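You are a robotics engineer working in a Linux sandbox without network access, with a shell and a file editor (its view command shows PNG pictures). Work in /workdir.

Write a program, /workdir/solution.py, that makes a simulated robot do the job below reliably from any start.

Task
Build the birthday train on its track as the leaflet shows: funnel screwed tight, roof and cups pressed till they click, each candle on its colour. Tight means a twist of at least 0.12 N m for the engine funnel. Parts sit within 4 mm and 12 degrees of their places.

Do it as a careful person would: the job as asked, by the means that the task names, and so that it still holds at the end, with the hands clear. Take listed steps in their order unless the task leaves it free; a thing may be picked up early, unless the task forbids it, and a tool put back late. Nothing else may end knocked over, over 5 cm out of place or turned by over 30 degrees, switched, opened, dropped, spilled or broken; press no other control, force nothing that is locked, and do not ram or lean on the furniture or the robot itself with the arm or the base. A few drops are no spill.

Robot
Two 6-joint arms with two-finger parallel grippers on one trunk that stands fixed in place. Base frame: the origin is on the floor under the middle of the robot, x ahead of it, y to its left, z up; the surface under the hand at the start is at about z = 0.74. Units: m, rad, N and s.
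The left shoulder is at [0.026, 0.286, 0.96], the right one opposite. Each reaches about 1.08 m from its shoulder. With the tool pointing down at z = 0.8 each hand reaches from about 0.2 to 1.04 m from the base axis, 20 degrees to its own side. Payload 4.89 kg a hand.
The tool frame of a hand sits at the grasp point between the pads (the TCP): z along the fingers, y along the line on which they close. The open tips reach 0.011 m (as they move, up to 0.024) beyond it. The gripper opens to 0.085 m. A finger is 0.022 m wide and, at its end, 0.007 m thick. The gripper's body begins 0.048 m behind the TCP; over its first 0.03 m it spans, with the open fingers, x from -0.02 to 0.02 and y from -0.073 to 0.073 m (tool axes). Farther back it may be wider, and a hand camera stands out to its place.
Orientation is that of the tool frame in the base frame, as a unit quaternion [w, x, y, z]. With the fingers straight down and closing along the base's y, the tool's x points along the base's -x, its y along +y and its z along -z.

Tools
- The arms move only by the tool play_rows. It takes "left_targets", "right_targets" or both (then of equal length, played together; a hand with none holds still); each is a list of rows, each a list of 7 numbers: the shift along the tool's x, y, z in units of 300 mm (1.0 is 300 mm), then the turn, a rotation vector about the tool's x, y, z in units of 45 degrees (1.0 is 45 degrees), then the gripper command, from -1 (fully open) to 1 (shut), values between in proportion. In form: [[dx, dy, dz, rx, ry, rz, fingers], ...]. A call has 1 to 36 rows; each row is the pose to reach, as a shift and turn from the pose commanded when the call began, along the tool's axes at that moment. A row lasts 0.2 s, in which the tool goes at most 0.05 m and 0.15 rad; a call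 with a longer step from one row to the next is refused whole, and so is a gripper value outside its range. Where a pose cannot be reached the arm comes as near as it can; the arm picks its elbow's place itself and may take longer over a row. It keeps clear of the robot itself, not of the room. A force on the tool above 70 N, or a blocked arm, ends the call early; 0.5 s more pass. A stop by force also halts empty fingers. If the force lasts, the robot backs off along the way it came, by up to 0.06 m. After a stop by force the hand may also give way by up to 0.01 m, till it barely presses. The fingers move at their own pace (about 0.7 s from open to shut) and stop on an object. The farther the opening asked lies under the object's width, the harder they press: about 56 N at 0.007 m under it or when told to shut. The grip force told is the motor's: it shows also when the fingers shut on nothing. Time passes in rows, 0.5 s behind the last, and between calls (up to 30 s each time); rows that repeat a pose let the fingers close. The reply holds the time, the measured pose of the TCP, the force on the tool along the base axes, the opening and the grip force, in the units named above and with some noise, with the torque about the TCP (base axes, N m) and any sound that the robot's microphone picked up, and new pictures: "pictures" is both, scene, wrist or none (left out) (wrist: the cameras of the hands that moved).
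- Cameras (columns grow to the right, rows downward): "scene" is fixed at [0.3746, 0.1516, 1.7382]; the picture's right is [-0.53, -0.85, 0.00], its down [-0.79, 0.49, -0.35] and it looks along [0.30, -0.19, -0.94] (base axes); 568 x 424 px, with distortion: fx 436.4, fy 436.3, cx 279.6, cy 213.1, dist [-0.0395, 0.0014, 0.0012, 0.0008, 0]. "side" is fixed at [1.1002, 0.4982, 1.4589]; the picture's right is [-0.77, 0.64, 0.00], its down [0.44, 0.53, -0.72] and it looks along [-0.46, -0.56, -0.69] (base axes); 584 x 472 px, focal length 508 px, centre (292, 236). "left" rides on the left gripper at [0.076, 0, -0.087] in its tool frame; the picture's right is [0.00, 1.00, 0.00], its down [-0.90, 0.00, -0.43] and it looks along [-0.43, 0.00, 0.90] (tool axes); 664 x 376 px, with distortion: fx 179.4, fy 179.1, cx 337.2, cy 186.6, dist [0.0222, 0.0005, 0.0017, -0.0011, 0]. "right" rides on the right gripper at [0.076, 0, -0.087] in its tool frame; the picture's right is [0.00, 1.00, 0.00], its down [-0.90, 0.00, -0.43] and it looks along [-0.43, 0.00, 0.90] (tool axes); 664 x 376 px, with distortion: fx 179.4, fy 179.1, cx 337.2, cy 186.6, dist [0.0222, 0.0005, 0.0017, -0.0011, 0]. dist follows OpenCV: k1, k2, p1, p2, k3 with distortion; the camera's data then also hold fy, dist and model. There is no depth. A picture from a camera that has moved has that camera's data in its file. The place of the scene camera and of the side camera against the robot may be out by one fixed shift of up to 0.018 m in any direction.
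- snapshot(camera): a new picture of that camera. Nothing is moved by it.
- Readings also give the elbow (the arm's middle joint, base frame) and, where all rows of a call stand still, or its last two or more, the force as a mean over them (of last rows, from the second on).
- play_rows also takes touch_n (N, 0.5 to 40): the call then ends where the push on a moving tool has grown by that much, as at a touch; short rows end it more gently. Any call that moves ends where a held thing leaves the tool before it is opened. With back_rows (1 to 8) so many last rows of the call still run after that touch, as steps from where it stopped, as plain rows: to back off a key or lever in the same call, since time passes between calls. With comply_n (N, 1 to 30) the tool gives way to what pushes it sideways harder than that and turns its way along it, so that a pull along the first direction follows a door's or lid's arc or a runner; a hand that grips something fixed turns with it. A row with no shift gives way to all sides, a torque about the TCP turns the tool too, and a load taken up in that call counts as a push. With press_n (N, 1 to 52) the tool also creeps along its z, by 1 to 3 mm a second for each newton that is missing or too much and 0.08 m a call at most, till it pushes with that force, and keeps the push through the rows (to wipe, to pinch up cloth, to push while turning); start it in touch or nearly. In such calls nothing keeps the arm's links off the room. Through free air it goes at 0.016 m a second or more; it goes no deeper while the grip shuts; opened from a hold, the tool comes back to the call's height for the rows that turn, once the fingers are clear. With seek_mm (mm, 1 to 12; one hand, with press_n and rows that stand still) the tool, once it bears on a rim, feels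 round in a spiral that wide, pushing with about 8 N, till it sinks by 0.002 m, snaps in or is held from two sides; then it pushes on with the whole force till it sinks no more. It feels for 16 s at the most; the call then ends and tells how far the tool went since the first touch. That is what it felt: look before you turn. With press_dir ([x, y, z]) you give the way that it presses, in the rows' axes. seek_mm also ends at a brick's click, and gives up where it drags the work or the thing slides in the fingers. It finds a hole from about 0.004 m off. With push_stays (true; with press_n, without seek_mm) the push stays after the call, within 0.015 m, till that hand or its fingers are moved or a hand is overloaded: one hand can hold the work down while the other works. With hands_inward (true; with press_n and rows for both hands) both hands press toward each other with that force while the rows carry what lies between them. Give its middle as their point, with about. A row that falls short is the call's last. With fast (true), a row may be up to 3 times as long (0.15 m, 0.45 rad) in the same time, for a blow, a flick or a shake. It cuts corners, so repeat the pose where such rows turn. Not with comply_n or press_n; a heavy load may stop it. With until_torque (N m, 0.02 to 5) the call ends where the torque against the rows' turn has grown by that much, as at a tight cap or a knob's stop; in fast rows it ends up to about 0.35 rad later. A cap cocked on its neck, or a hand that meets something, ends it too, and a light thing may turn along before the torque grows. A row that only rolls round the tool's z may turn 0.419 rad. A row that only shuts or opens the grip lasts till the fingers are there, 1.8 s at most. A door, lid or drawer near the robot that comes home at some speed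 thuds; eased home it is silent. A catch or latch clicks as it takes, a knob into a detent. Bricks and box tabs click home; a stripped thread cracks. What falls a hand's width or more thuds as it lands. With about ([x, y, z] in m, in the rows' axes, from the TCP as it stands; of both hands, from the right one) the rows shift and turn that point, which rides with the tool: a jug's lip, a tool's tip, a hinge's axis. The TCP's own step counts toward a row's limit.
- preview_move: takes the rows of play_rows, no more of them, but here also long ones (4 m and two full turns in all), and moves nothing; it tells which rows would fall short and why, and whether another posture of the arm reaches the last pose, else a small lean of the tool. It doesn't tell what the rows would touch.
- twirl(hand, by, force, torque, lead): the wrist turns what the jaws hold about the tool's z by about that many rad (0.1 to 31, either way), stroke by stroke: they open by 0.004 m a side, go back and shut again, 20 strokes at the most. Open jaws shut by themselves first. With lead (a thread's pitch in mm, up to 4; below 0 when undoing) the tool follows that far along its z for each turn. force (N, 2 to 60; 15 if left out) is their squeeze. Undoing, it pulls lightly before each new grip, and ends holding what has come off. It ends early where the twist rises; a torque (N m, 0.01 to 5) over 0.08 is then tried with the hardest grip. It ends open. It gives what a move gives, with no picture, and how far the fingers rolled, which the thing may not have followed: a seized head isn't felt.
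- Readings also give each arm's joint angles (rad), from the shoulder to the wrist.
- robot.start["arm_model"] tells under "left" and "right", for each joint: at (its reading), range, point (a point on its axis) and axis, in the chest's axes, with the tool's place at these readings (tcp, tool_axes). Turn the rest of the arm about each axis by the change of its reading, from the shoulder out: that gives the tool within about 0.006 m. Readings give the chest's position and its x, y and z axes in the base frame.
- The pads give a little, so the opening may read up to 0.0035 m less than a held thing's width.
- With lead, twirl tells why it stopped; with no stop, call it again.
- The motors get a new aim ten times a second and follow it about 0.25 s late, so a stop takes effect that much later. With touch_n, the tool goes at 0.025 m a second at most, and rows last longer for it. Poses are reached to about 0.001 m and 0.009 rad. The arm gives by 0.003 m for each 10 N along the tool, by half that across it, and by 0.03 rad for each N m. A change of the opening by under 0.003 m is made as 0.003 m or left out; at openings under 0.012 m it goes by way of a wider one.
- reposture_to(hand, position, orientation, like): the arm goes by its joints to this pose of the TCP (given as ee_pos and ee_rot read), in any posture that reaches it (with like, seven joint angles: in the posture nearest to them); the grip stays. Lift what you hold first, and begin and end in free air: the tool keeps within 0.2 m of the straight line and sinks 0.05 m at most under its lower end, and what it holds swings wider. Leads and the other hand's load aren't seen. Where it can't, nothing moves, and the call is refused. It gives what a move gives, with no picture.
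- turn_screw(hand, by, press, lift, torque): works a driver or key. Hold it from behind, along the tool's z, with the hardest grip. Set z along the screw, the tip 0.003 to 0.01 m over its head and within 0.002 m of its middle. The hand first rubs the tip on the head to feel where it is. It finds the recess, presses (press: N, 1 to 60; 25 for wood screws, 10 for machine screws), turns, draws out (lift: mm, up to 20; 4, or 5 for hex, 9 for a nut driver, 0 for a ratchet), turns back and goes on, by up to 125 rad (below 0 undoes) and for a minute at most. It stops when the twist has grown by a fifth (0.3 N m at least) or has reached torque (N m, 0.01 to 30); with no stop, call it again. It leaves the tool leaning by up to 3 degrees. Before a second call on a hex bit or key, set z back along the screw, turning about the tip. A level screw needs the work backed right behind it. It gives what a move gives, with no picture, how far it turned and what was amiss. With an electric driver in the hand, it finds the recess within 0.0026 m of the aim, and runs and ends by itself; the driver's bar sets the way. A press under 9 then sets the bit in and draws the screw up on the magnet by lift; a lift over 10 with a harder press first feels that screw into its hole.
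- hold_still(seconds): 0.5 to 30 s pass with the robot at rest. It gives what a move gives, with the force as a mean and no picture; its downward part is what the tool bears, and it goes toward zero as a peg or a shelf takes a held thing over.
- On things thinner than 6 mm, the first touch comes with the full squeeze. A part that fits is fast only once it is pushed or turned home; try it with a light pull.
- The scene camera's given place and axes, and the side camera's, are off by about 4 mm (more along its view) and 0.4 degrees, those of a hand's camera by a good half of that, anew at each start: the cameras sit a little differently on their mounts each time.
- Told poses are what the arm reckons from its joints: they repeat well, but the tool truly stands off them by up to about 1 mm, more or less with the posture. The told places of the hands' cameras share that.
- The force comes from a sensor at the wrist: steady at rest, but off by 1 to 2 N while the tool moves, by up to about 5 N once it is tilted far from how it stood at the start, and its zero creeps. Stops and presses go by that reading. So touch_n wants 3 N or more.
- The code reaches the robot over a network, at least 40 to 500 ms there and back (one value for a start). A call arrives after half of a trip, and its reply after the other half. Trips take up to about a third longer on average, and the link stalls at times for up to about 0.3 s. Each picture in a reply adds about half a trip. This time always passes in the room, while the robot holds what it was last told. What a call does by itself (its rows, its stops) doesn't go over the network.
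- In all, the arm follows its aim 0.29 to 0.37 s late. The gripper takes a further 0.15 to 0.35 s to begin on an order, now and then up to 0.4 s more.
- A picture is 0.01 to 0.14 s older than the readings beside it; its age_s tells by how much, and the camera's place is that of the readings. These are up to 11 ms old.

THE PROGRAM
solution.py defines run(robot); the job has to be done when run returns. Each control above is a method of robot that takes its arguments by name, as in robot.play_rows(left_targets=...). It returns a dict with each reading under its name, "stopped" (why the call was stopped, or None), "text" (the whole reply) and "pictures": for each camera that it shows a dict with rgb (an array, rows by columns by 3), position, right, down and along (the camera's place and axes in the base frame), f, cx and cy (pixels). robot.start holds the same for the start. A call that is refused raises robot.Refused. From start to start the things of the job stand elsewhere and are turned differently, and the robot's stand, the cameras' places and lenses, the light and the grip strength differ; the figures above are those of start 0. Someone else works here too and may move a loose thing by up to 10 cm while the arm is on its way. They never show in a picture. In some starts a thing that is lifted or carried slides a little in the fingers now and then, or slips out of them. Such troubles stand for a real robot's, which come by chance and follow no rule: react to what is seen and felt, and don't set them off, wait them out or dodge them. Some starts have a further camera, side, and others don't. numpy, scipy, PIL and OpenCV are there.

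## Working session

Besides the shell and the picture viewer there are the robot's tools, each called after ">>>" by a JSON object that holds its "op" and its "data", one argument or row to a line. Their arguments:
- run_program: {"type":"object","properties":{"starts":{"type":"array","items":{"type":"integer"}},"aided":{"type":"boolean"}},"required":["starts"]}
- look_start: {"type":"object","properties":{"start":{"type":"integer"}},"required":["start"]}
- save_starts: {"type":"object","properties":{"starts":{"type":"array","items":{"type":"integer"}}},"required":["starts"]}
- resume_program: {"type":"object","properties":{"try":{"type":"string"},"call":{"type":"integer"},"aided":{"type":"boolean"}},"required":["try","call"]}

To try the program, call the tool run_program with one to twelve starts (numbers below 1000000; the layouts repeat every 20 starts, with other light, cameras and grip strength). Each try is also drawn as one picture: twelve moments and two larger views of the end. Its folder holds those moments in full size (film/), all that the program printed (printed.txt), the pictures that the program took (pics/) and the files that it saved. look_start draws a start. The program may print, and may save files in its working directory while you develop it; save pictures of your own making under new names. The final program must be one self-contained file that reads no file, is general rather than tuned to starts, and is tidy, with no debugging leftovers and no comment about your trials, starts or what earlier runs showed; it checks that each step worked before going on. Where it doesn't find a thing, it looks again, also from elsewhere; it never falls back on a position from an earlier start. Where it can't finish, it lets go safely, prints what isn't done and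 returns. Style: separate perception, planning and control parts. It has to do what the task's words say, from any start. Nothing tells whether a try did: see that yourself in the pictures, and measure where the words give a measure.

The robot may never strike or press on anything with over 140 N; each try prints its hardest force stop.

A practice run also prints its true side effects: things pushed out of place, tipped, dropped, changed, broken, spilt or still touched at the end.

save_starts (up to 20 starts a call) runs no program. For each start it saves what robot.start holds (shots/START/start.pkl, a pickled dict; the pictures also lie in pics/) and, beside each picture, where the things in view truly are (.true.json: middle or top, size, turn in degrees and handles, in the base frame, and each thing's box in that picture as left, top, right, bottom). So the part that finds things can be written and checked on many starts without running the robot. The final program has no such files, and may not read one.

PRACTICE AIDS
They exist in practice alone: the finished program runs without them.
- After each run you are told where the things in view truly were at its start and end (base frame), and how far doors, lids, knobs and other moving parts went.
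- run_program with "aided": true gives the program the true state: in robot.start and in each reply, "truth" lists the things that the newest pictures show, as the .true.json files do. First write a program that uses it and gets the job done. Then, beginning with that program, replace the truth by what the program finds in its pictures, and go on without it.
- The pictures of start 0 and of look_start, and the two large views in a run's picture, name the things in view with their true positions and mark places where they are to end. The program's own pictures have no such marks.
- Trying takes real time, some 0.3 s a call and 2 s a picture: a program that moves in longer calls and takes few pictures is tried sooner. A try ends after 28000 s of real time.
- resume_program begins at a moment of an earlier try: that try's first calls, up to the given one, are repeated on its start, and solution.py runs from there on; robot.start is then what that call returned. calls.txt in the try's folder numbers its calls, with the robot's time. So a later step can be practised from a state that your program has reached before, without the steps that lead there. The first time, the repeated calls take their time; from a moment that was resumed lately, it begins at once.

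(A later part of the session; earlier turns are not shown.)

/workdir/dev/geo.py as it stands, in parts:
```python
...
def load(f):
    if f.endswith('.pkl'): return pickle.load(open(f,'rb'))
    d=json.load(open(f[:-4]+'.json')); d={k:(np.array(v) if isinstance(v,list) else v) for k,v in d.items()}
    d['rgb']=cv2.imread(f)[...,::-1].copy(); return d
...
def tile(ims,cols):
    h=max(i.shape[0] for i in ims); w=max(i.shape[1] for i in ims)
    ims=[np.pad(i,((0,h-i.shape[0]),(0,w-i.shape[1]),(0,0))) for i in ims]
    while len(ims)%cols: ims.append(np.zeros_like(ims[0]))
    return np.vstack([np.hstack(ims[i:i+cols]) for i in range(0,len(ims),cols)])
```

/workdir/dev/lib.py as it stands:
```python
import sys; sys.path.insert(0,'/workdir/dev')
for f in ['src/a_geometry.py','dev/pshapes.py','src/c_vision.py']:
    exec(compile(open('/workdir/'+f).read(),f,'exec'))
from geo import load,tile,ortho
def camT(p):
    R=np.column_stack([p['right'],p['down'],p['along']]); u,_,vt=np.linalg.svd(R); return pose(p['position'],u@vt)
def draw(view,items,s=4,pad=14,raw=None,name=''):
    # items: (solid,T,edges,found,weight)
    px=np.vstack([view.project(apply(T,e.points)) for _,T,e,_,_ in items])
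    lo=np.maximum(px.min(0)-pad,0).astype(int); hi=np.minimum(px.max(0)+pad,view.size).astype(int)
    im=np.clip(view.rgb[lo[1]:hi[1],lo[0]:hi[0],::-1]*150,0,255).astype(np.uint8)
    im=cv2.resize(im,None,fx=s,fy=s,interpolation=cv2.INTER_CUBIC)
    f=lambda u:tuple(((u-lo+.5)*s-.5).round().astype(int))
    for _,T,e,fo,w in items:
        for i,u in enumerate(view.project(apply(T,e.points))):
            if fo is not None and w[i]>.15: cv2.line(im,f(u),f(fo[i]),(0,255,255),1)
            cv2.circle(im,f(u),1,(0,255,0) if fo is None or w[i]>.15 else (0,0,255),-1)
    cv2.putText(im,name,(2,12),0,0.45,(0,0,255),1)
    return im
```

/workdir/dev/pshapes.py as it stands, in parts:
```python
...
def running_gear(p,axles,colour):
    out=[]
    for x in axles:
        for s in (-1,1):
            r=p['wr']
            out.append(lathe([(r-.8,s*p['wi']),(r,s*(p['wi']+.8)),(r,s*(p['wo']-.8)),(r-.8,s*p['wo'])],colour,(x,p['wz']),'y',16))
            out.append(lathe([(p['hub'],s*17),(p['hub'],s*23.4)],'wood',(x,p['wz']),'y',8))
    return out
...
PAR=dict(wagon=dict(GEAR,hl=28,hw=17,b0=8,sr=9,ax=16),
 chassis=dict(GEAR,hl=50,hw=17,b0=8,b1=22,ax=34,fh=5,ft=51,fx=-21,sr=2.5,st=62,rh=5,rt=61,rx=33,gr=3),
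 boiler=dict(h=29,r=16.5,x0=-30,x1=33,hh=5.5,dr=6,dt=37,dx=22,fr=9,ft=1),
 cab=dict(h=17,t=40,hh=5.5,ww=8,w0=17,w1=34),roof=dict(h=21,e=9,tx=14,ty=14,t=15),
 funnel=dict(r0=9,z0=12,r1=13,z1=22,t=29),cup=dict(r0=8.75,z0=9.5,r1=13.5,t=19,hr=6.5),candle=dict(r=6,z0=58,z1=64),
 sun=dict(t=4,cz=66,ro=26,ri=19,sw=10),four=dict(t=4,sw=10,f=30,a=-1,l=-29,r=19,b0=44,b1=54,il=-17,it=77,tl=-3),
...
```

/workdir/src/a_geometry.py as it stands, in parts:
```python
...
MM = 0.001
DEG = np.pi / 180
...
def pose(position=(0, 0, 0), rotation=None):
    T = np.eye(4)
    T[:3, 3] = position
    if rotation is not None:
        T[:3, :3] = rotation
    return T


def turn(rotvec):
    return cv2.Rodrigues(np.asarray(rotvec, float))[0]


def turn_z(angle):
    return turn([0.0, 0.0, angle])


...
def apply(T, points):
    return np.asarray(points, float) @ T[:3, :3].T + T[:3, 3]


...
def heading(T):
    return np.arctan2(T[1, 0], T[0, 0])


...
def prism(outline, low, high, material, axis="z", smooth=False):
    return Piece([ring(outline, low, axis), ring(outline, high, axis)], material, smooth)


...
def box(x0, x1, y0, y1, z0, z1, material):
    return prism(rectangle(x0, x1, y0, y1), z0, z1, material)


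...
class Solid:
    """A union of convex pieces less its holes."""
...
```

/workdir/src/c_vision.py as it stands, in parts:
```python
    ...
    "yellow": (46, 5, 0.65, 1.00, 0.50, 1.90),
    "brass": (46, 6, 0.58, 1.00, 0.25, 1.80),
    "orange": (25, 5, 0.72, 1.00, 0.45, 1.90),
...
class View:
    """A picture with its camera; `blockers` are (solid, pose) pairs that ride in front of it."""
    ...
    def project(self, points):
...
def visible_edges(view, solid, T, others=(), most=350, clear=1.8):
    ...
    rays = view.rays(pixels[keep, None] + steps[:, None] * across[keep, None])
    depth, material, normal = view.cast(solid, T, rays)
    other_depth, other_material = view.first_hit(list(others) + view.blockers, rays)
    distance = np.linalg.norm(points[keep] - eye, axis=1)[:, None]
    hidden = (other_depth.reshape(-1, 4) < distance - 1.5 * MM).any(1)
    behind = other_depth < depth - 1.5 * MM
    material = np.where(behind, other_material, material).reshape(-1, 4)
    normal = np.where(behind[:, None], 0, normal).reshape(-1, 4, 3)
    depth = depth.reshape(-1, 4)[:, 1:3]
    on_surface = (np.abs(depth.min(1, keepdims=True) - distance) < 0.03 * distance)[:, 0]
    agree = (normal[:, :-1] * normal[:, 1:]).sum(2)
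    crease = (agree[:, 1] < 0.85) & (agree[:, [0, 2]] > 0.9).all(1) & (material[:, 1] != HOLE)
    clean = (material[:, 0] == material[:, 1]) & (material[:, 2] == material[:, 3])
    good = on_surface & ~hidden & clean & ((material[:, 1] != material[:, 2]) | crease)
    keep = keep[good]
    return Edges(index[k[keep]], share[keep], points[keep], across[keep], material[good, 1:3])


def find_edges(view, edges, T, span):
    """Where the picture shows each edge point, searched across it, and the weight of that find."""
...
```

View /workdir/view/a.png

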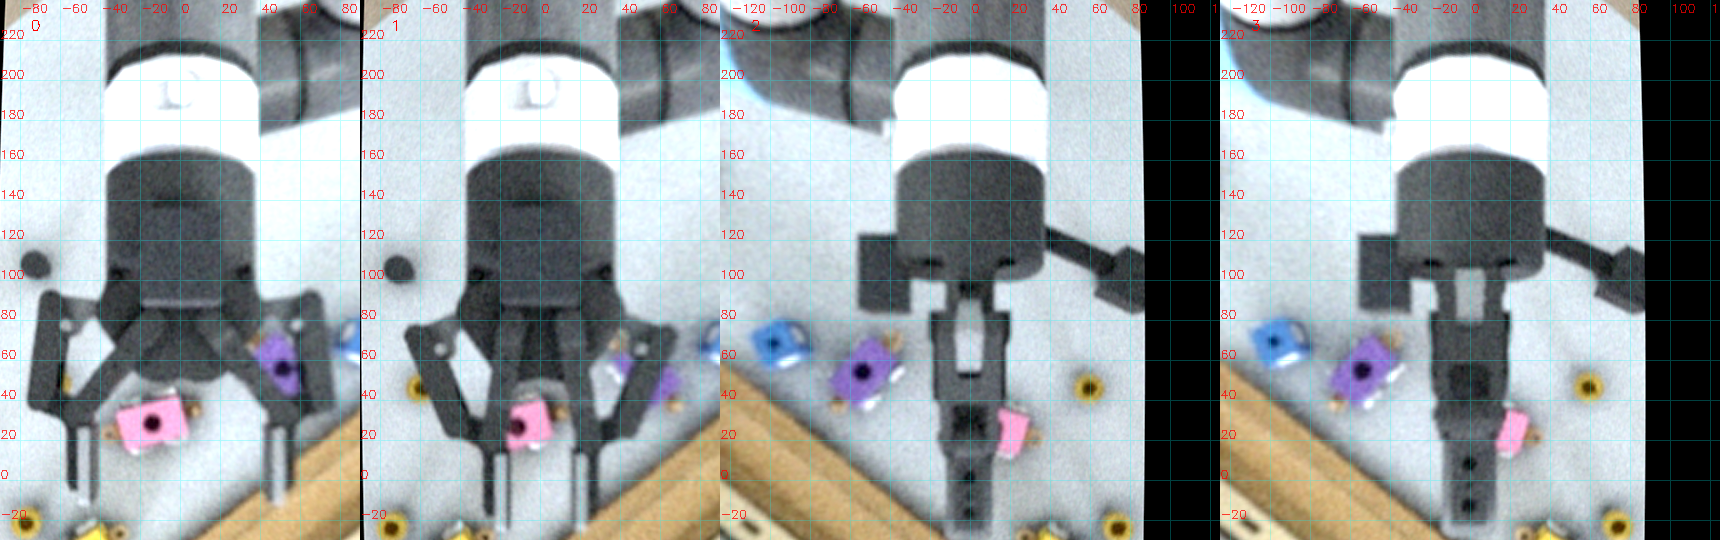

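View /workdir/view/b.png

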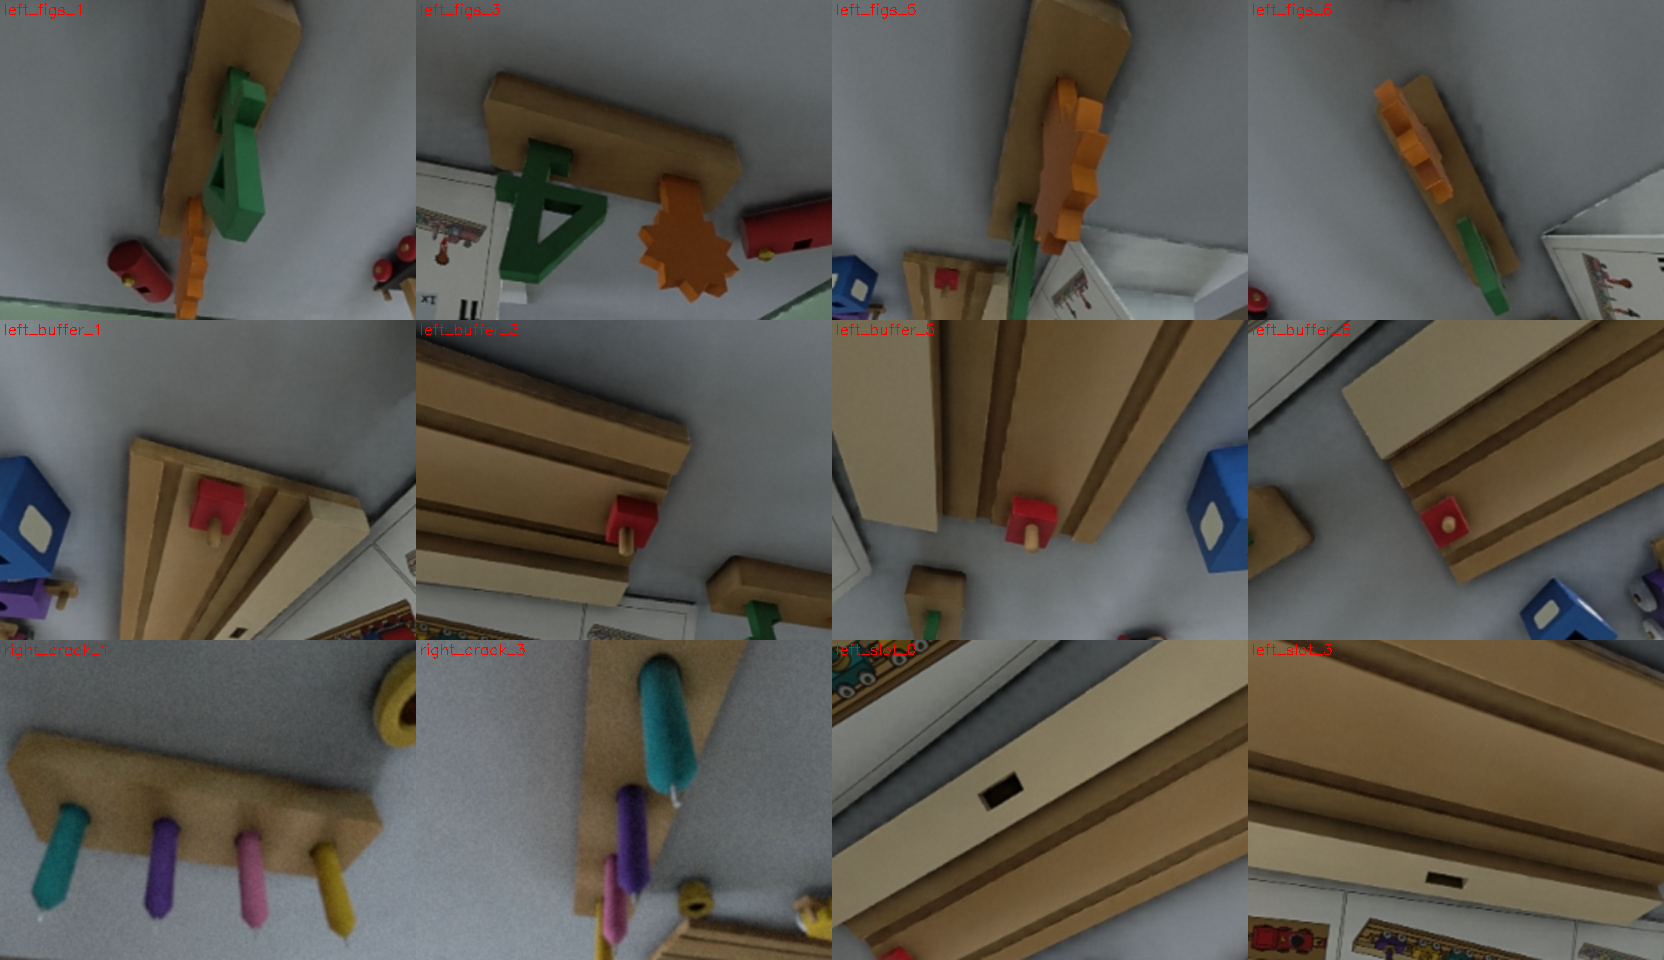

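```bash
cd /workdir; cat > src/b0_gripper.py <<'E'


def tip_of(gap):
    """How far the fingertips reach beyond the TCP at an opening."""
    return np.sqrt(0.0575 ** 2 - (gap / 2 - 0.0057) ** 2) - 0.033


@functools.lru_cache(256)
def finger_shapes(gap_mm, grow=0.0):
    """Both fingers and the body as the hand's own camera sees them, in the tool frame."""
    g, tip = gap_mm / 2, tip_of(gap_mm * MM) / MM
    pieces = [box(-20 - grow, 20 + grow, -74, 74, -100, -48 + grow, "black")]
    for s in (-1, 1):
        pieces += [
            box(-11 - grow, 11 + grow, s * (g - grow / 3), s * (g + 7 + grow), tip - 38, tip + grow, "black"),
            box(-8 - grow, 8 + grow, s * (g + 5), s * (g + 14 + grow), tip - 38, tip - 5 + grow, "black"),
            prism([(s * (g - grow), tip - 37 + grow), (s * (g + 31 + grow), tip - 42 + grow),
                   (s * (72 + grow), -60), (s * min(g - grow, 5), -60)], -19 - grow, 19 + grow, "black", "x")]
    return Solid(pieces)
E
sed -i "s#'src/a_geometry.py',#'src/a_geometry.py','src/b0_gripper.py',#" dev/lib.py
cat > dev/bundle.py <<'E'
exec(open('/workdir/dev/lib.py').read())
import scipy.sparse as sp, scipy.sparse.linalg as spl, pickle, glob
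def delta(T,d,c=None):
    c=T[:3,3] if c is None else c
    R=turn(d[3:]); return pose(c+R@(T[:3,3]-c)+d[:3],R@T[:3,:3])
class Bundle:
    def __init__(s): s.views=[]; s.obj={}; s.he={}; s.free={}; s.PAR0=copy.deepcopy(PAR)
    def add_view(s,f,hand,camkey,objs,kin=(0.3*MM,0.03*DEG)):
        p=load(f); t,R=p[hand+'_pose']; tool=pose(t,R); C=camT(p)
        v=View(p,C); v.C0=C; v.tool=tool; v.key=camkey; v.objs=objs; v.name=f.split('/')[-1][:-4]; v.kin=np.zeros(6); v.ks=np.repeat(kin,3)
        v.blockers=[(finger_shapes(round(p[h+'_gap']*1000),4 if h==hand else 3),pose(*p[h+'_pose'])) for h in('left','right')]
        s.he.setdefault(camkey,np.zeros(6)); s.views.append(v); return v
    def add_obj(s,name,kind,T,sig,arg=()):
        s.obj[name]=dict(kind=kind,T0=T,d=np.zeros(6),sig=np.array(sig),arg=arg)
    def cam(s,v,he=None,kin=None):
        he=s.he[v.key] if he is None else he; kin=v.kin if kin is None else kin
        R=v.tool[:3,:3]; return delta(v.C0,np.r_[R@he[:3],R@he[3:]]+kin)
    def T(s,n,d=None): o=s.obj[n]; return delta(o['T0'],o['d'] if d is None else d)
    def solid(s,n,par=None): o=s.obj[n]; return globals()[o['kind']](par or PAR[o['kind']],*o['arg'])
    def step(s,span,dims=True,dsig=2.0,cut=None):
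        idx={}; n=0; pri=[]; cur=[]
        def reg(k,sig,val):
            nonlocal n; idx[k]=np.arange(n,n+len(sig)); n+=len(sig); pri.extend(sig); cur.extend(val)
        for k in s.he: reg(('he',k),[3*MM]*3+[.5*DEG]*3,s.he[k])
        for i,v in enumerate(s.views): reg(('v',i),v.ks,v.kin)
        for k,o in s.obj.items(): reg(('o',k),o['sig'],o['d'])
        kinds={o['kind'] for o in s.obj.values()}
        names={k:[a for a in PAR[k] if dims and a not in s.free.get(k,())] for k in kinds}
        for k in kinds: reg(('p',k),[dsig]*len(names[k]),[PAR[k][a]-s.PAR0[k][a] for a in names[k]])
        S={k:s.solid(k) for k in s.obj}; dS={}
        for k,o in s.obj.items():
            if o['kind'] not in dS: dS[o['kind']]=[s.solid(k,dict(PAR[o['kind']],**{a:PAR[o['kind']][a]+.05})) for a in names[o['kind']]]
        H=np.zeros((n,n)); g=np.zeros(n); s.items={}; allr=[]
        for i,v in enumerate(s.views):
            v.camera=s.cam(v)
            for k in v.objs:
                T=s.T(k); e=visible_edges(v,S[k],T,[(S[j],s.T(j)) for j in v.objs if j!=k],most=250)
                if len(e.index)<8: continue
                fo,w=find_edges(v,e,T,span); X=apply(T,e.points); u=v.project(X)
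                nrm=lambda q:((q-u)*e.across).sum(1)
                r=nrm(fo); c=cut or span/4; w=w/(1+(r/c)**2)**2; s.items.setdefault(i,[]).append((S[k],T,e,fo,w)); allr.append(r[w>.1])
                cols=[];ii=[]; C=v.camera; h=1e-5
                for a in range(6):
                    d=np.zeros(6); d[a]=h
                    v.camera=s.cam(v,he=s.he[v.key]+d); cols.append(nrm(v.project(X))/h); ii.append(idx['he',v.key][a])
                    v.camera=s.cam(v,kin=v.kin+d); cols.append(nrm(v.project(X))/h); ii.append(idx['v',i][a])
                    v.camera=C; cols.append(nrm(v.project(apply(s.T(k,s.obj[k]['d']+d),e.points)))/h); ii.append(idx['o',k][a])
                kind=s.obj[k]['kind']
                for a,Sd in enumerate(dS[kind]):
                    P=Sd.starts[e.index]+e.share[:,None]*(Sd.ends-Sd.starts)[e.index]
                    cols.append(nrm(v.project(apply(T,P)))/.05); ii.append(idx['p',kind][a])
                J=np.array(cols).T; W=w/0.6**2
                H[np.ix_(ii,ii)]+=J.T@(J*W[:,None]); g[ii]+=J.T@(W*r)
        pri=np.array(pri); H[np.diag_indices(n)]+=1/pri**2; g-=np.array(cur)/pri**2
        D=1/np.sqrt(np.diag(H)); Hi=np.linalg.inv(H*D*D[:,None])*D*D[:,None]; x=Hi@g; sd=np.sqrt(np.diag(Hi))
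        for k in s.he: s.he[k]=s.he[k]+x[idx['he',k]]
        for i,v in enumerate(s.views): v.kin=v.kin+x[idx['v',i]]
        for k,o in s.obj.items(): o['d']=o['d']+x[idx['o',k]]
        s.sd={}
        for k in kinds:
            for a,j in zip(names[k],idx['p',k]): PAR[k][a]+=x[j]; s.sd[k,a]=sd[j]
        r=np.concatenate(allr); print('span',span,'n',len(r),'rms',r.std().round(3),'mad',np.median(abs(r)).round(3),flush=True)
    def report(s):
        for k,d in s.he.items(): print(k,(d[:3]/MM).round(2),(d[3:]/DEG).round(3))
        for k in s.obj: T=s.T(k); print(k,T[:3,3].round(4),(heading(T)/DEG).round(1))
        for k in sorted({o['kind'] for o in s.obj.values()}): print(k,' '.join(f"{a}={v:.2f}"+(f"~{s.sd[k,a]:.1f}" if s.sd.get((k,a),0)>.15 else '') for a,v in PAR[k].items()))
    def show(s,names,out,cols=4,sc=3):
        cv2.imwrite(out,tile([draw(v,s.items[i],s=sc,name=v.name) for i,v in enumerate(s.views) if v.name in names and i in s.items],cols))
import copy
E
cat > dev/fit1.py <<'E'
exec(open('/workdir/dev/bundle.py').read())
B=Bundle(); flat=[5*MM,5*MM,1e-6,1e-6,1e-6,5*DEG]; rnd=flat[:5]+[1e-6]
P=lambda x,y,a,z=0:pose((x,y,.74+z),turn_z(a*DEG))
B.add_obj('roof','roof',P(.409,.283,176),flat); B.add_obj('wagon','wagon',P(.439,.125,-47),flat,('teal',)); B.add_obj('funnel','funnel',P(.408,-.046,0),rnd)
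B.add_obj('cup','cup',P(.425,-.177,0),rnd); B.add_obj('cab','cab',P(.647,.138,-67),flat); B.add_obj('chassis','chassis',P(.582,.35,98),flat)
B.add_obj('boiler','boiler',P(.81,.443,-57)@pose((-.001,0,0)),flat)
B.add_obj('wagon2','wagon',P(.638,-.181,-95),flat,('yellow',))
for n in ['roof','wagon','funnel','cup','cab','chassis','boiler']:
    for k in range(7): B.add_view(f'runs/005_start1/left_{n}_{k}.pkl','left','L1',[n])
for k in range(7): B.add_view(f'runs/005_start1/right_wagon_{k}.pkl','right','R1',['wagon2'])
B.free=dict(boiler=[],)
for sp_,d in [(7,0),(5,0),(4,1),(3,1),(3,1),(2,1),(2,1)]: B.step(sp_,d)
B.report()
pickle.dump((PAR,B.he,{k:B.T(k) for k in B.obj}),open('dev/fit1.pkl','wb'))
print(np.array([v.kin[:3]/MM for v in B.views]).std(0))
B.show([f'left_{n}_{k}' for n in ['roof','funnel','cup','cab','boiler'] for k in (1,2,3)],'view/a.png',6,3)
B.show([f'left_{n}_{k}' for n in ['wagon','chassis'] for k in (1,2,3)],'view/b.png',3,3)
E
time python3 dev/fit1.py
```

```text
span 7 n 6760 rms 1.327 mad 1.093
span 5 n 9555 rms 0.703 mad 0.435
span 4 n 9752 rms 0.508 mad 0.279
span 3 n 10411 rms 0.328 mad 0.165
span 3 n 10594 rms 0.295 mad 0.143
span 2 n 10086 rms 0.236 mad 0.128
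span 2 n 10052 rms 0.231 mad 0.122
L1 [1.33 0.89 0.52] [-0.171 -0.109  0.228]
R1 [ 0.9   0.32 -0.96] [-0.218 -0.081  0.214]
roof [0.4091 0.2824 0.74  ] 175.8
wagon [0.4402 0.1243 0.74  ] -47.5
funnel [ 0.4085 -0.0468  0.74  ] -0.0
cup [ 0.4246 -0.178   0.74  ] 0.0
cab [0.6477 0.1367 0.74  ] -66.7
chassis [0.5824 0.3498 0.74  ] 98.0
boiler [0.8086 0.4452 0.74  ] -57.4
wagon2 [ 0.6362 -0.1805  0.74  ] -95.0
boiler h=30.18~0.2 r=16.39 x0=-27.76 x1=34.71 hh=5.30 dr=5.50 dt=37.55~0.2 dx=23.91 fr=8.00~0.2 ft=1.95~0.2
cab h=16.88 t=40.16 hh=5.37 ww=8.10 w0=18.47 w1=34.76
chassis wr=10.01 wi=18.16~0.2 wo=23.34 wz=10.29~0.3 hub=3.02~0.3 eye=12.41 tw=7.41 pin=12.37~0.2 e0=15.37~0.4 e1=20.83~0.3 er=3.90 pl=19.04~0.2 pw=6.97 p0=8.69~0.7 p1=13.60~0.4 pr=2.93 pt=26.87~0.4 hl=49.60~0.2 hw=16.73 b0=8.85~0.8 b1=21.47~0.2 ax=33.94 fh=5.11 ft=51.40~0.3 fx=-22.04 sr=2.87 st=61.38~0.3 rh=5.07 rt=61.23~0.2 rx=32.02 gr=2.95
cup r0=8.80~0.2 z0=10.78~0.3 r1=13.37 t=18.45~0.2 hr=6.51
funnel r0=9.19 z0=12.32~0.8 r1=12.72 z1=21.29~0.3 t=28.89~0.2
roof h=21.05 e=7.89~0.2 tx=13.53 ty=13.49 t=14.87
wagon wr=10.46 wi=18.86 wo=23.52 wz=10.60 hub=2.73~0.5 eye=12.01 tw=7.41 pin=11.97 e0=15.23 e1=20.74 er=3.95 pl=18.81 pw=6.73 p0=8.01~0.2 p1=13.55 pr=2.95 pt=26.79~0.2 hl=28.04 hw=17.01 b0=8.25~0.2 sr=9.20 ax=15.99
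[0.11221762 0.12508817 0.08771315]
real	0m8.704s
user	0m14.031s
sys	0m0.693s
```

View /workdir/view/a.png

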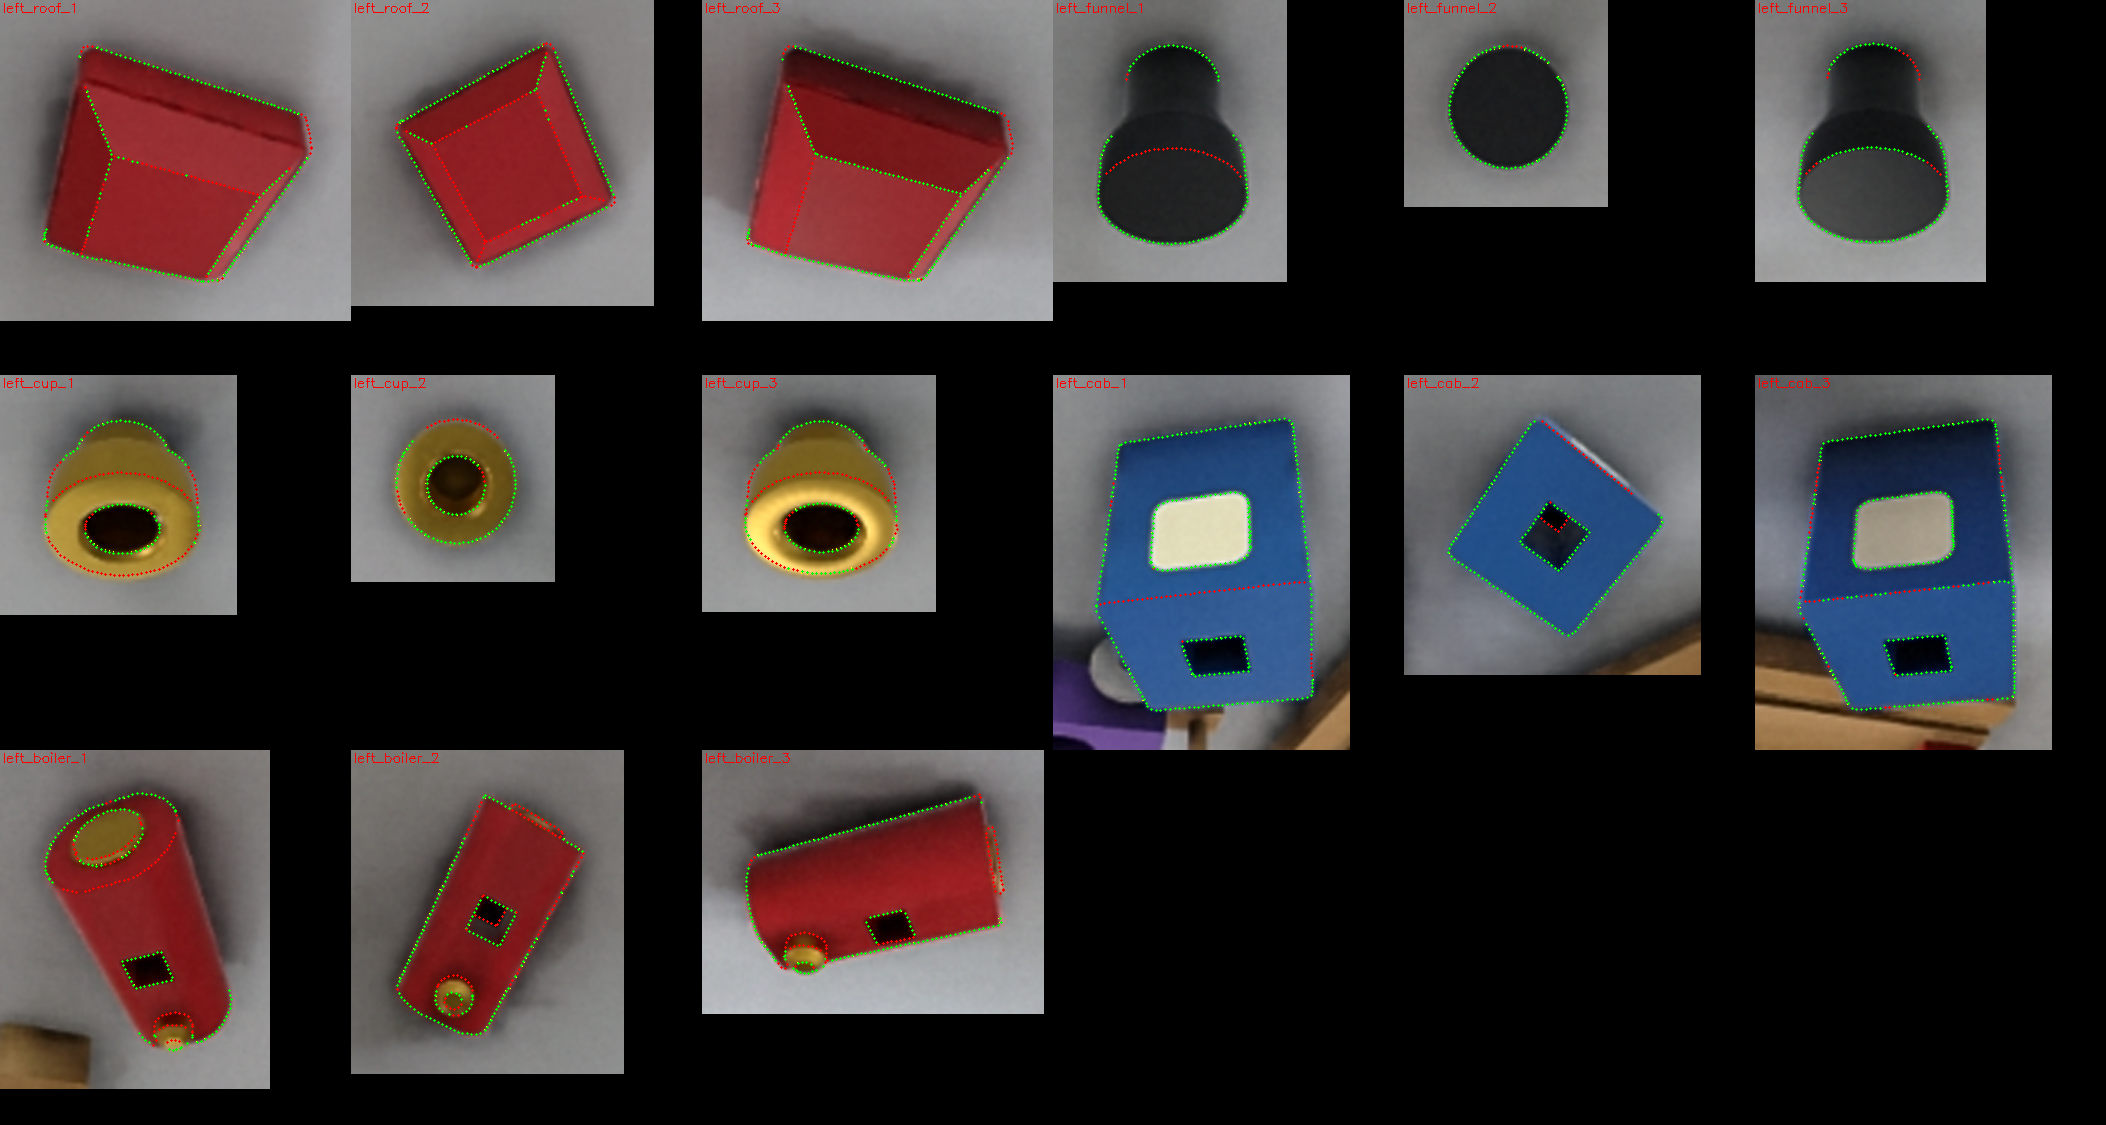

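View /workdir/view/b.png

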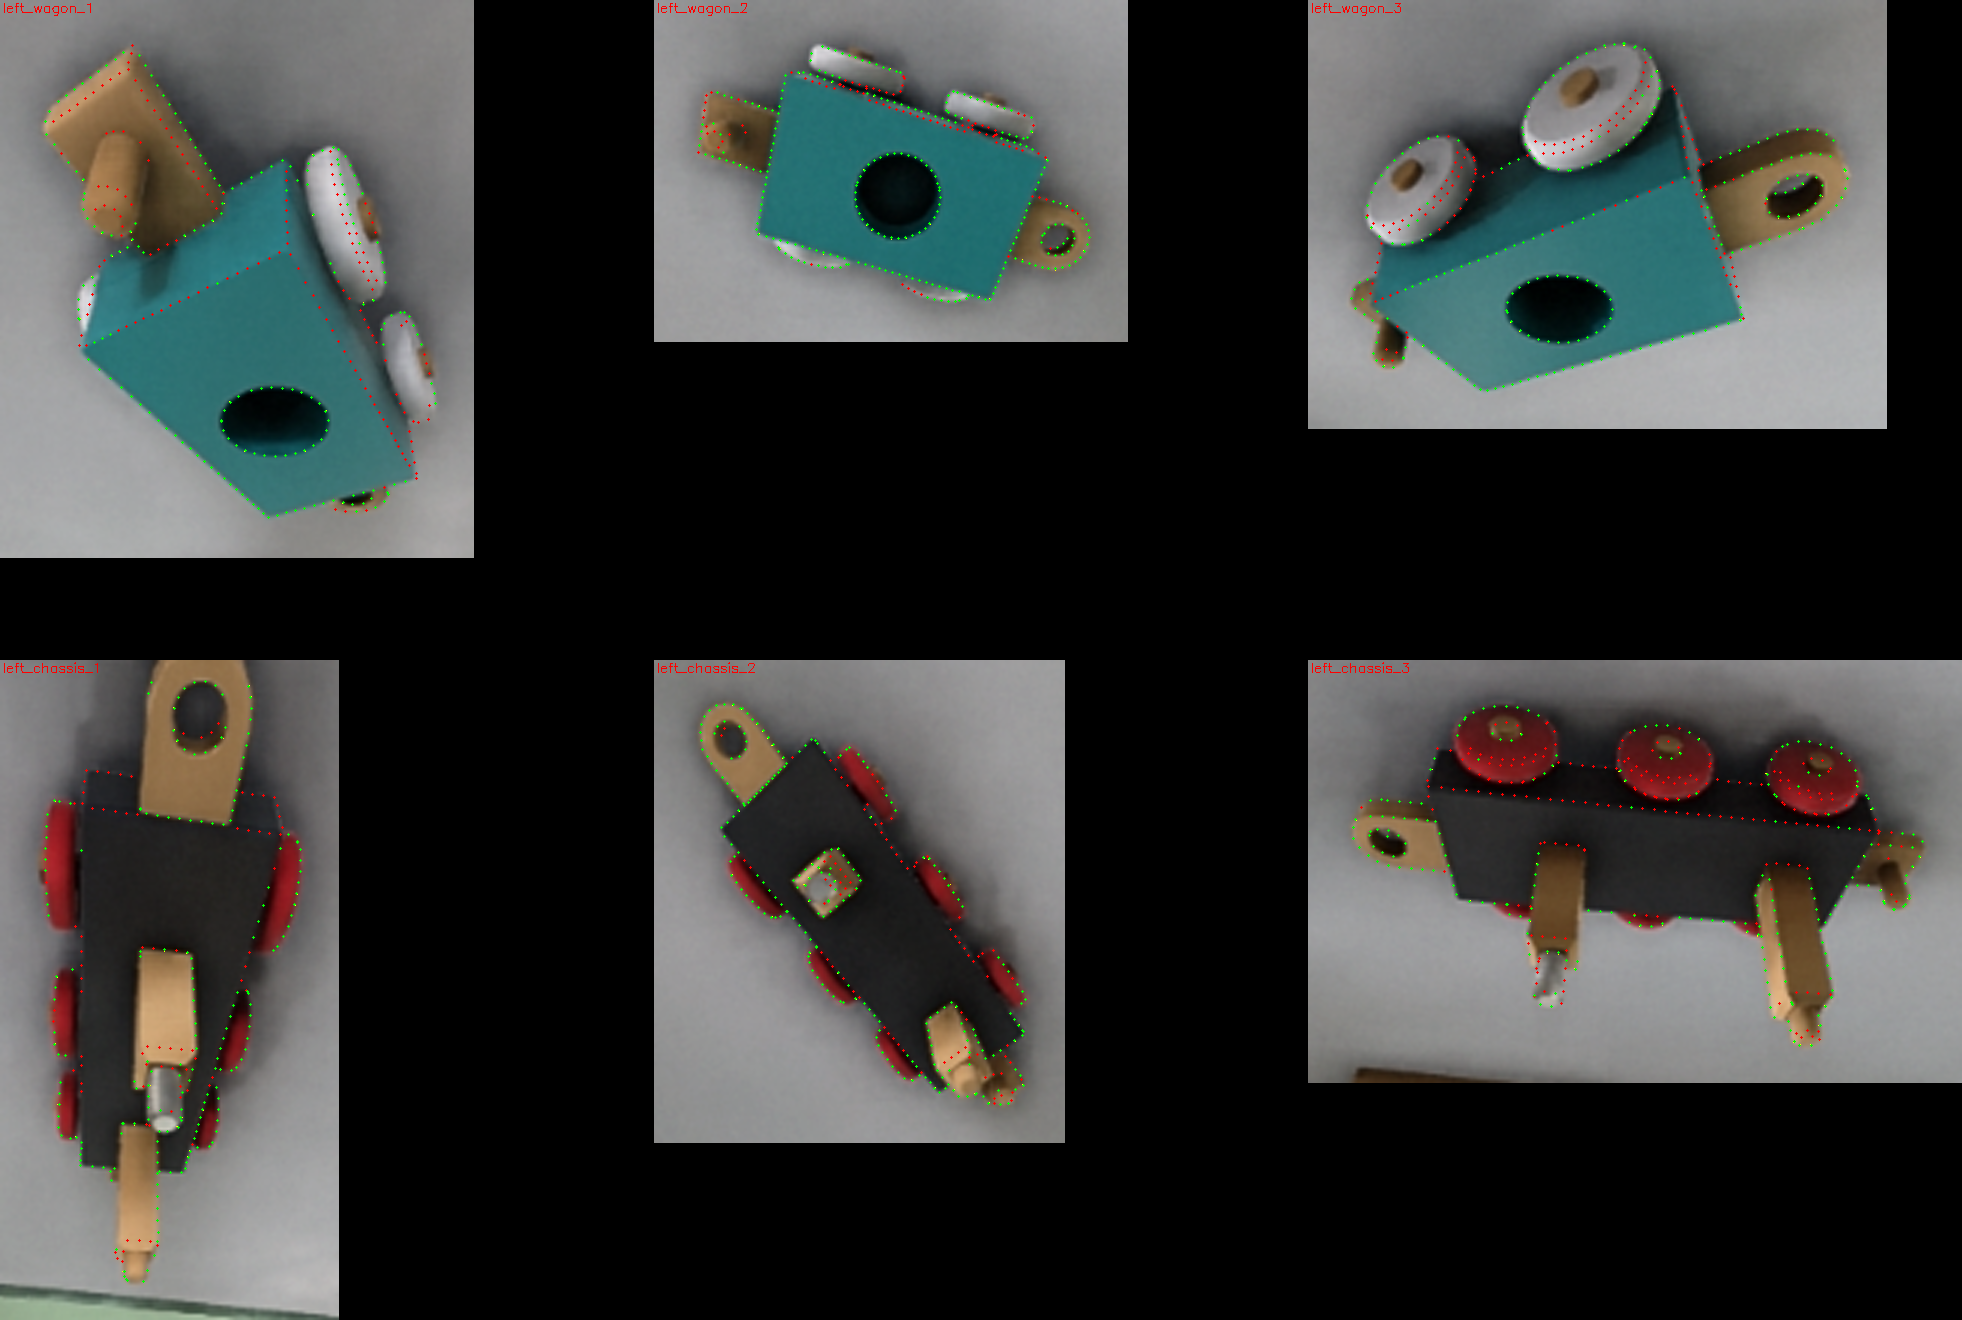

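```bash
cd /workdir; python3 - <<'E'
import re
s=open('src/c_vision.py').read()
s=s.replace('''    depth = depth.reshape(-1, 4)[:, 1:3]
    on_surface = (np.abs(depth.min(1, keepdims=True) - distance) < 0.03 * distance)[:, 0]
''','''    in_front = (depth.reshape(-1, 4)[:, 1:3] > 0.99 * distance).any(1)
''').replace('good = on_surface &','good = in_front &').replace('"brass": (46, 6,','"brass": (43, 8,')
open('src/c_vision.py','w').write(s)
s=open('dev/pshapes.py').read()
s=s.replace("s*23.4)]","s*24.5)]")
open('dev/pshapes.py','w').write(s)
E
cat > dev/fit2.py <<'E'
exec(open('/workdir/dev/bundle.py').read())
par,he,Ts=pickle.load(open('dev/fit1.pkl','rb'))
for k in ['roof','wagon','funnel','cup','cab','chassis','boiler']: PAR[k].update(par[k])
B=Bundle(); flat=[5*MM,5*MM,1e-6,1e-6,1e-6,5*DEG]; rnd=flat[:5]+[1e-6]
P=lambda x,y,a,z=0:pose((x,y,.74+z),turn_z(a*DEG))
for n in ['roof','wagon','funnel','cup','cab','chassis','boiler']:
    B.add_obj(n,n,Ts[n],rnd if n in('funnel','cup') else flat,('teal',) if n=='wagon' else ())
    for k in range(7): B.add_view(f'runs/005_start1/left_{n}_{k}.pkl','left','L1',[n])
B.add_obj('wagon2','wagon',Ts['wagon2'],flat,('yellow',))
for k in range(7): B.add_view(f'runs/005_start1/right_wagon_{k}.pkl','right','R1',['wagon2'])
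B.he.update(he)
B.add_obj('track','track',P(.747,-.058,-92)@pose((-.228,-.014,0)),flat)
lean=[3*MM,3*MM,1e-6,.5*DEG,.5*DEG,3*DEG]
B.add_obj('sun','sun',P(.786,.343,-92,.005),lean); B.add_obj('four','four',P(.784,.278,-92,.005)@pose((.005,0,0)),lean)
B.add_obj('frack','frack',P(.785,.308,-92),flat); B.add_obj('crack','crack',P(.590,-.3805,4),flat)
for c,x,y in [('teal',.527,-.385),('purple',.569,-.382),('pink',.611,-.379),('yellow',.653,-.376)]: B.add_obj(c,'candle',P(x,y,0,.005),lean[:5]+[1e-6],(c,))
for k in range(7):
    B.add_view(f'runs/005_start1/left_figs_{k}.pkl','left','L1',['sun','four','frack'])
    B.add_view(f'runs/005_start1/left_buffer_{k}.pkl','left','L1',['track','cab'])
    B.add_view(f'runs/005_start1/left_slot_{k}.pkl','left','L1',['track','cab'])
    B.add_view(f'runs/005_start1/right_slot_{k}.pkl','right','R1',['track','wagon2'])
    B.add_view(f'runs/005_start1/right_crack_{k}.pkl','right','R1',['crack','teal','purple','pink','yellow'])
B.free=dict(frack=['s0','s1'],crack=['s'])
for sp_,d in [(8,0),(7,1),(6,1),(5,1),(4,1),(3,1),(3,1),(2,1),(2,1)]: B.step(sp_,d)
B.report()
pickle.dump((PAR,B.he,{k:B.T(k) for k in B.obj}),open('dev/fit2.pkl','wb'))
B.show(['left_figs_1','left_figs_3','right_crack_1','right_crack_2'],'view/a.png',4,2)
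B.show(['left_buffer_3','left_buffer_5','right_slot_2','right_slot_3'],'view/b.png',2,2)
E
time python3 dev/fit2.py
```

```text
span 8 n 22420 rms 0.784 mad 0.377
span 7 n 22930 rms 0.572 mad 0.229
span 6 n 24138 rms 0.477 mad 0.21
span 5 n 24008 rms 0.404 mad 0.196
span 4 n 23596 rms 0.354 mad 0.183
span 3 n 22860 rms 0.306 mad 0.169
span 3 n 22820 rms 0.302 mad 0.163
span 2 n 21221 rms 0.243 mad 0.144
span 2 n 21204 rms 0.242 mad 0.14
L1 [1.14 1.09 0.39] [-0.114 -0.036  0.337]
R1 [ 1.01  0.72 -1.09] [-0.063 -0.072  0.297]
roof [0.4092 0.2825 0.74  ] 175.6
wagon [0.4402 0.1244 0.74  ] -47.6
funnel [ 0.4085 -0.0468  0.74  ] -0.0
cup [ 0.4246 -0.178   0.74  ] 0.0
cab [0.6477 0.1371 0.74  ] -66.8
chassis [0.5824 0.3498 0.74  ] 97.9
boiler [0.8086 0.4452 0.74  ] -57.6
wagon2 [ 0.6363 -0.1804  0.74  ] -95.2
track [0.7376 0.1666 0.74  ] -91.8
sun [0.7862 0.3421 0.745 ] -91.6
four [0.784  0.2722 0.745 ] -91.9
frack [0.7851 0.3082 0.74  ] -91.8
crack [ 0.5889 -0.3799  0.74  ] 3.9
teal [ 0.5261 -0.3844  0.745 ] 0.0
purple [ 0.5681 -0.3815  0.745 ] -0.0
pink [ 0.6102 -0.379   0.745 ] 0.0
yellow [ 0.6519 -0.376   0.745 ] -0.0
boiler h=30.39~0.2 r=16.45 x0=-27.67 x1=34.70 hh=5.30 dr=5.44 dt=37.78~0.2 dx=23.96 fr=7.79~0.2 ft=2.13~0.2
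cab h=16.88 t=40.23 hh=5.36 ww=8.09 w0=18.44 w1=34.80
candle r=5.88 z0=63.36 z1=69.93~0.2
chassis wr=10.05 wi=18.92 wo=23.29 wz=10.43~0.2 hub=3.36~0.2 eye=12.43 tw=7.43 pin=12.43~0.2 e0=15.43~0.4 e1=20.85~0.3 er=3.92 pl=19.22~0.3 pw=7.13 p0=9.13~0.7 p1=13.23~0.5 pr=2.94 pt=26.92~0.4 hl=49.60 hw=16.73 b0=9.06~0.8 b1=21.54~0.2 ax=33.90 fh=5.10 ft=51.57~0.3 fx=-22.06 sr=2.92 st=61.43~0.3 rh=5.08 rt=61.36~0.2 rx=31.98 gr=3.01
crack l=84.72 w=21.97 t=22.79 hr=6.82 s=42.00
cup r0=8.77 z0=10.78~0.2 r1=13.29 t=18.63~0.2 hr=6.54
four t=3.71 sw=9.64 f=29.99~0.4 a=-0.92~0.2 l=-28.87~0.2 r=18.55~0.2 b0=44.63~0.2 b1=54.07 il=-18.10~0.4 it=79.90~0.4 tl=-4.00~0.2
frack l=64.77 w=17.90 t=23.33~0.2 s0=-32.00 s1=36.00
funnel r0=8.88 z0=12.45~0.3 r1=12.69 z1=21.51~0.3 t=29.24
roof h=21.00 e=8.06~0.2 tx=13.52 ty=13.47 t=15.03
sun t=3.77 cz=66.27 ro=25.60 ri=18.80 sw=9.84
track x0=-13.52~0.3 x1=462.41~0.4 g0=16.37~0.4 g1=24.68~0.3 y0=-37.56 y1=68.55~0.2 yb=41.08 gz=12.28~0.3 z=13.72 t=35.28~0.4 bx0=-11.25~0.3 bx1=7.10~0.3 bw=9.74 bt=24.75~0.2 pt=37.67~0.6 s0=111.64~0.6 s1=301.64~0.6 sl=9.56~0.5 sy=54.46~0.2 sw=3.89
wagon wr=10.49 wi=18.92 wo=23.52 wz=10.57 hub=2.95 eye=12.02 tw=7.41 pin=11.97 e0=15.25 e1=20.74 er=3.92 pl=18.88 pw=6.74 p0=8.07 p1=13.49 pr=2.93 pt=26.82 hl=28.04 hw=16.99 b0=8.17 sr=9.18 ax=15.98
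real	0m19.990s
user	0m35.080s
sys	0m0.830s
```

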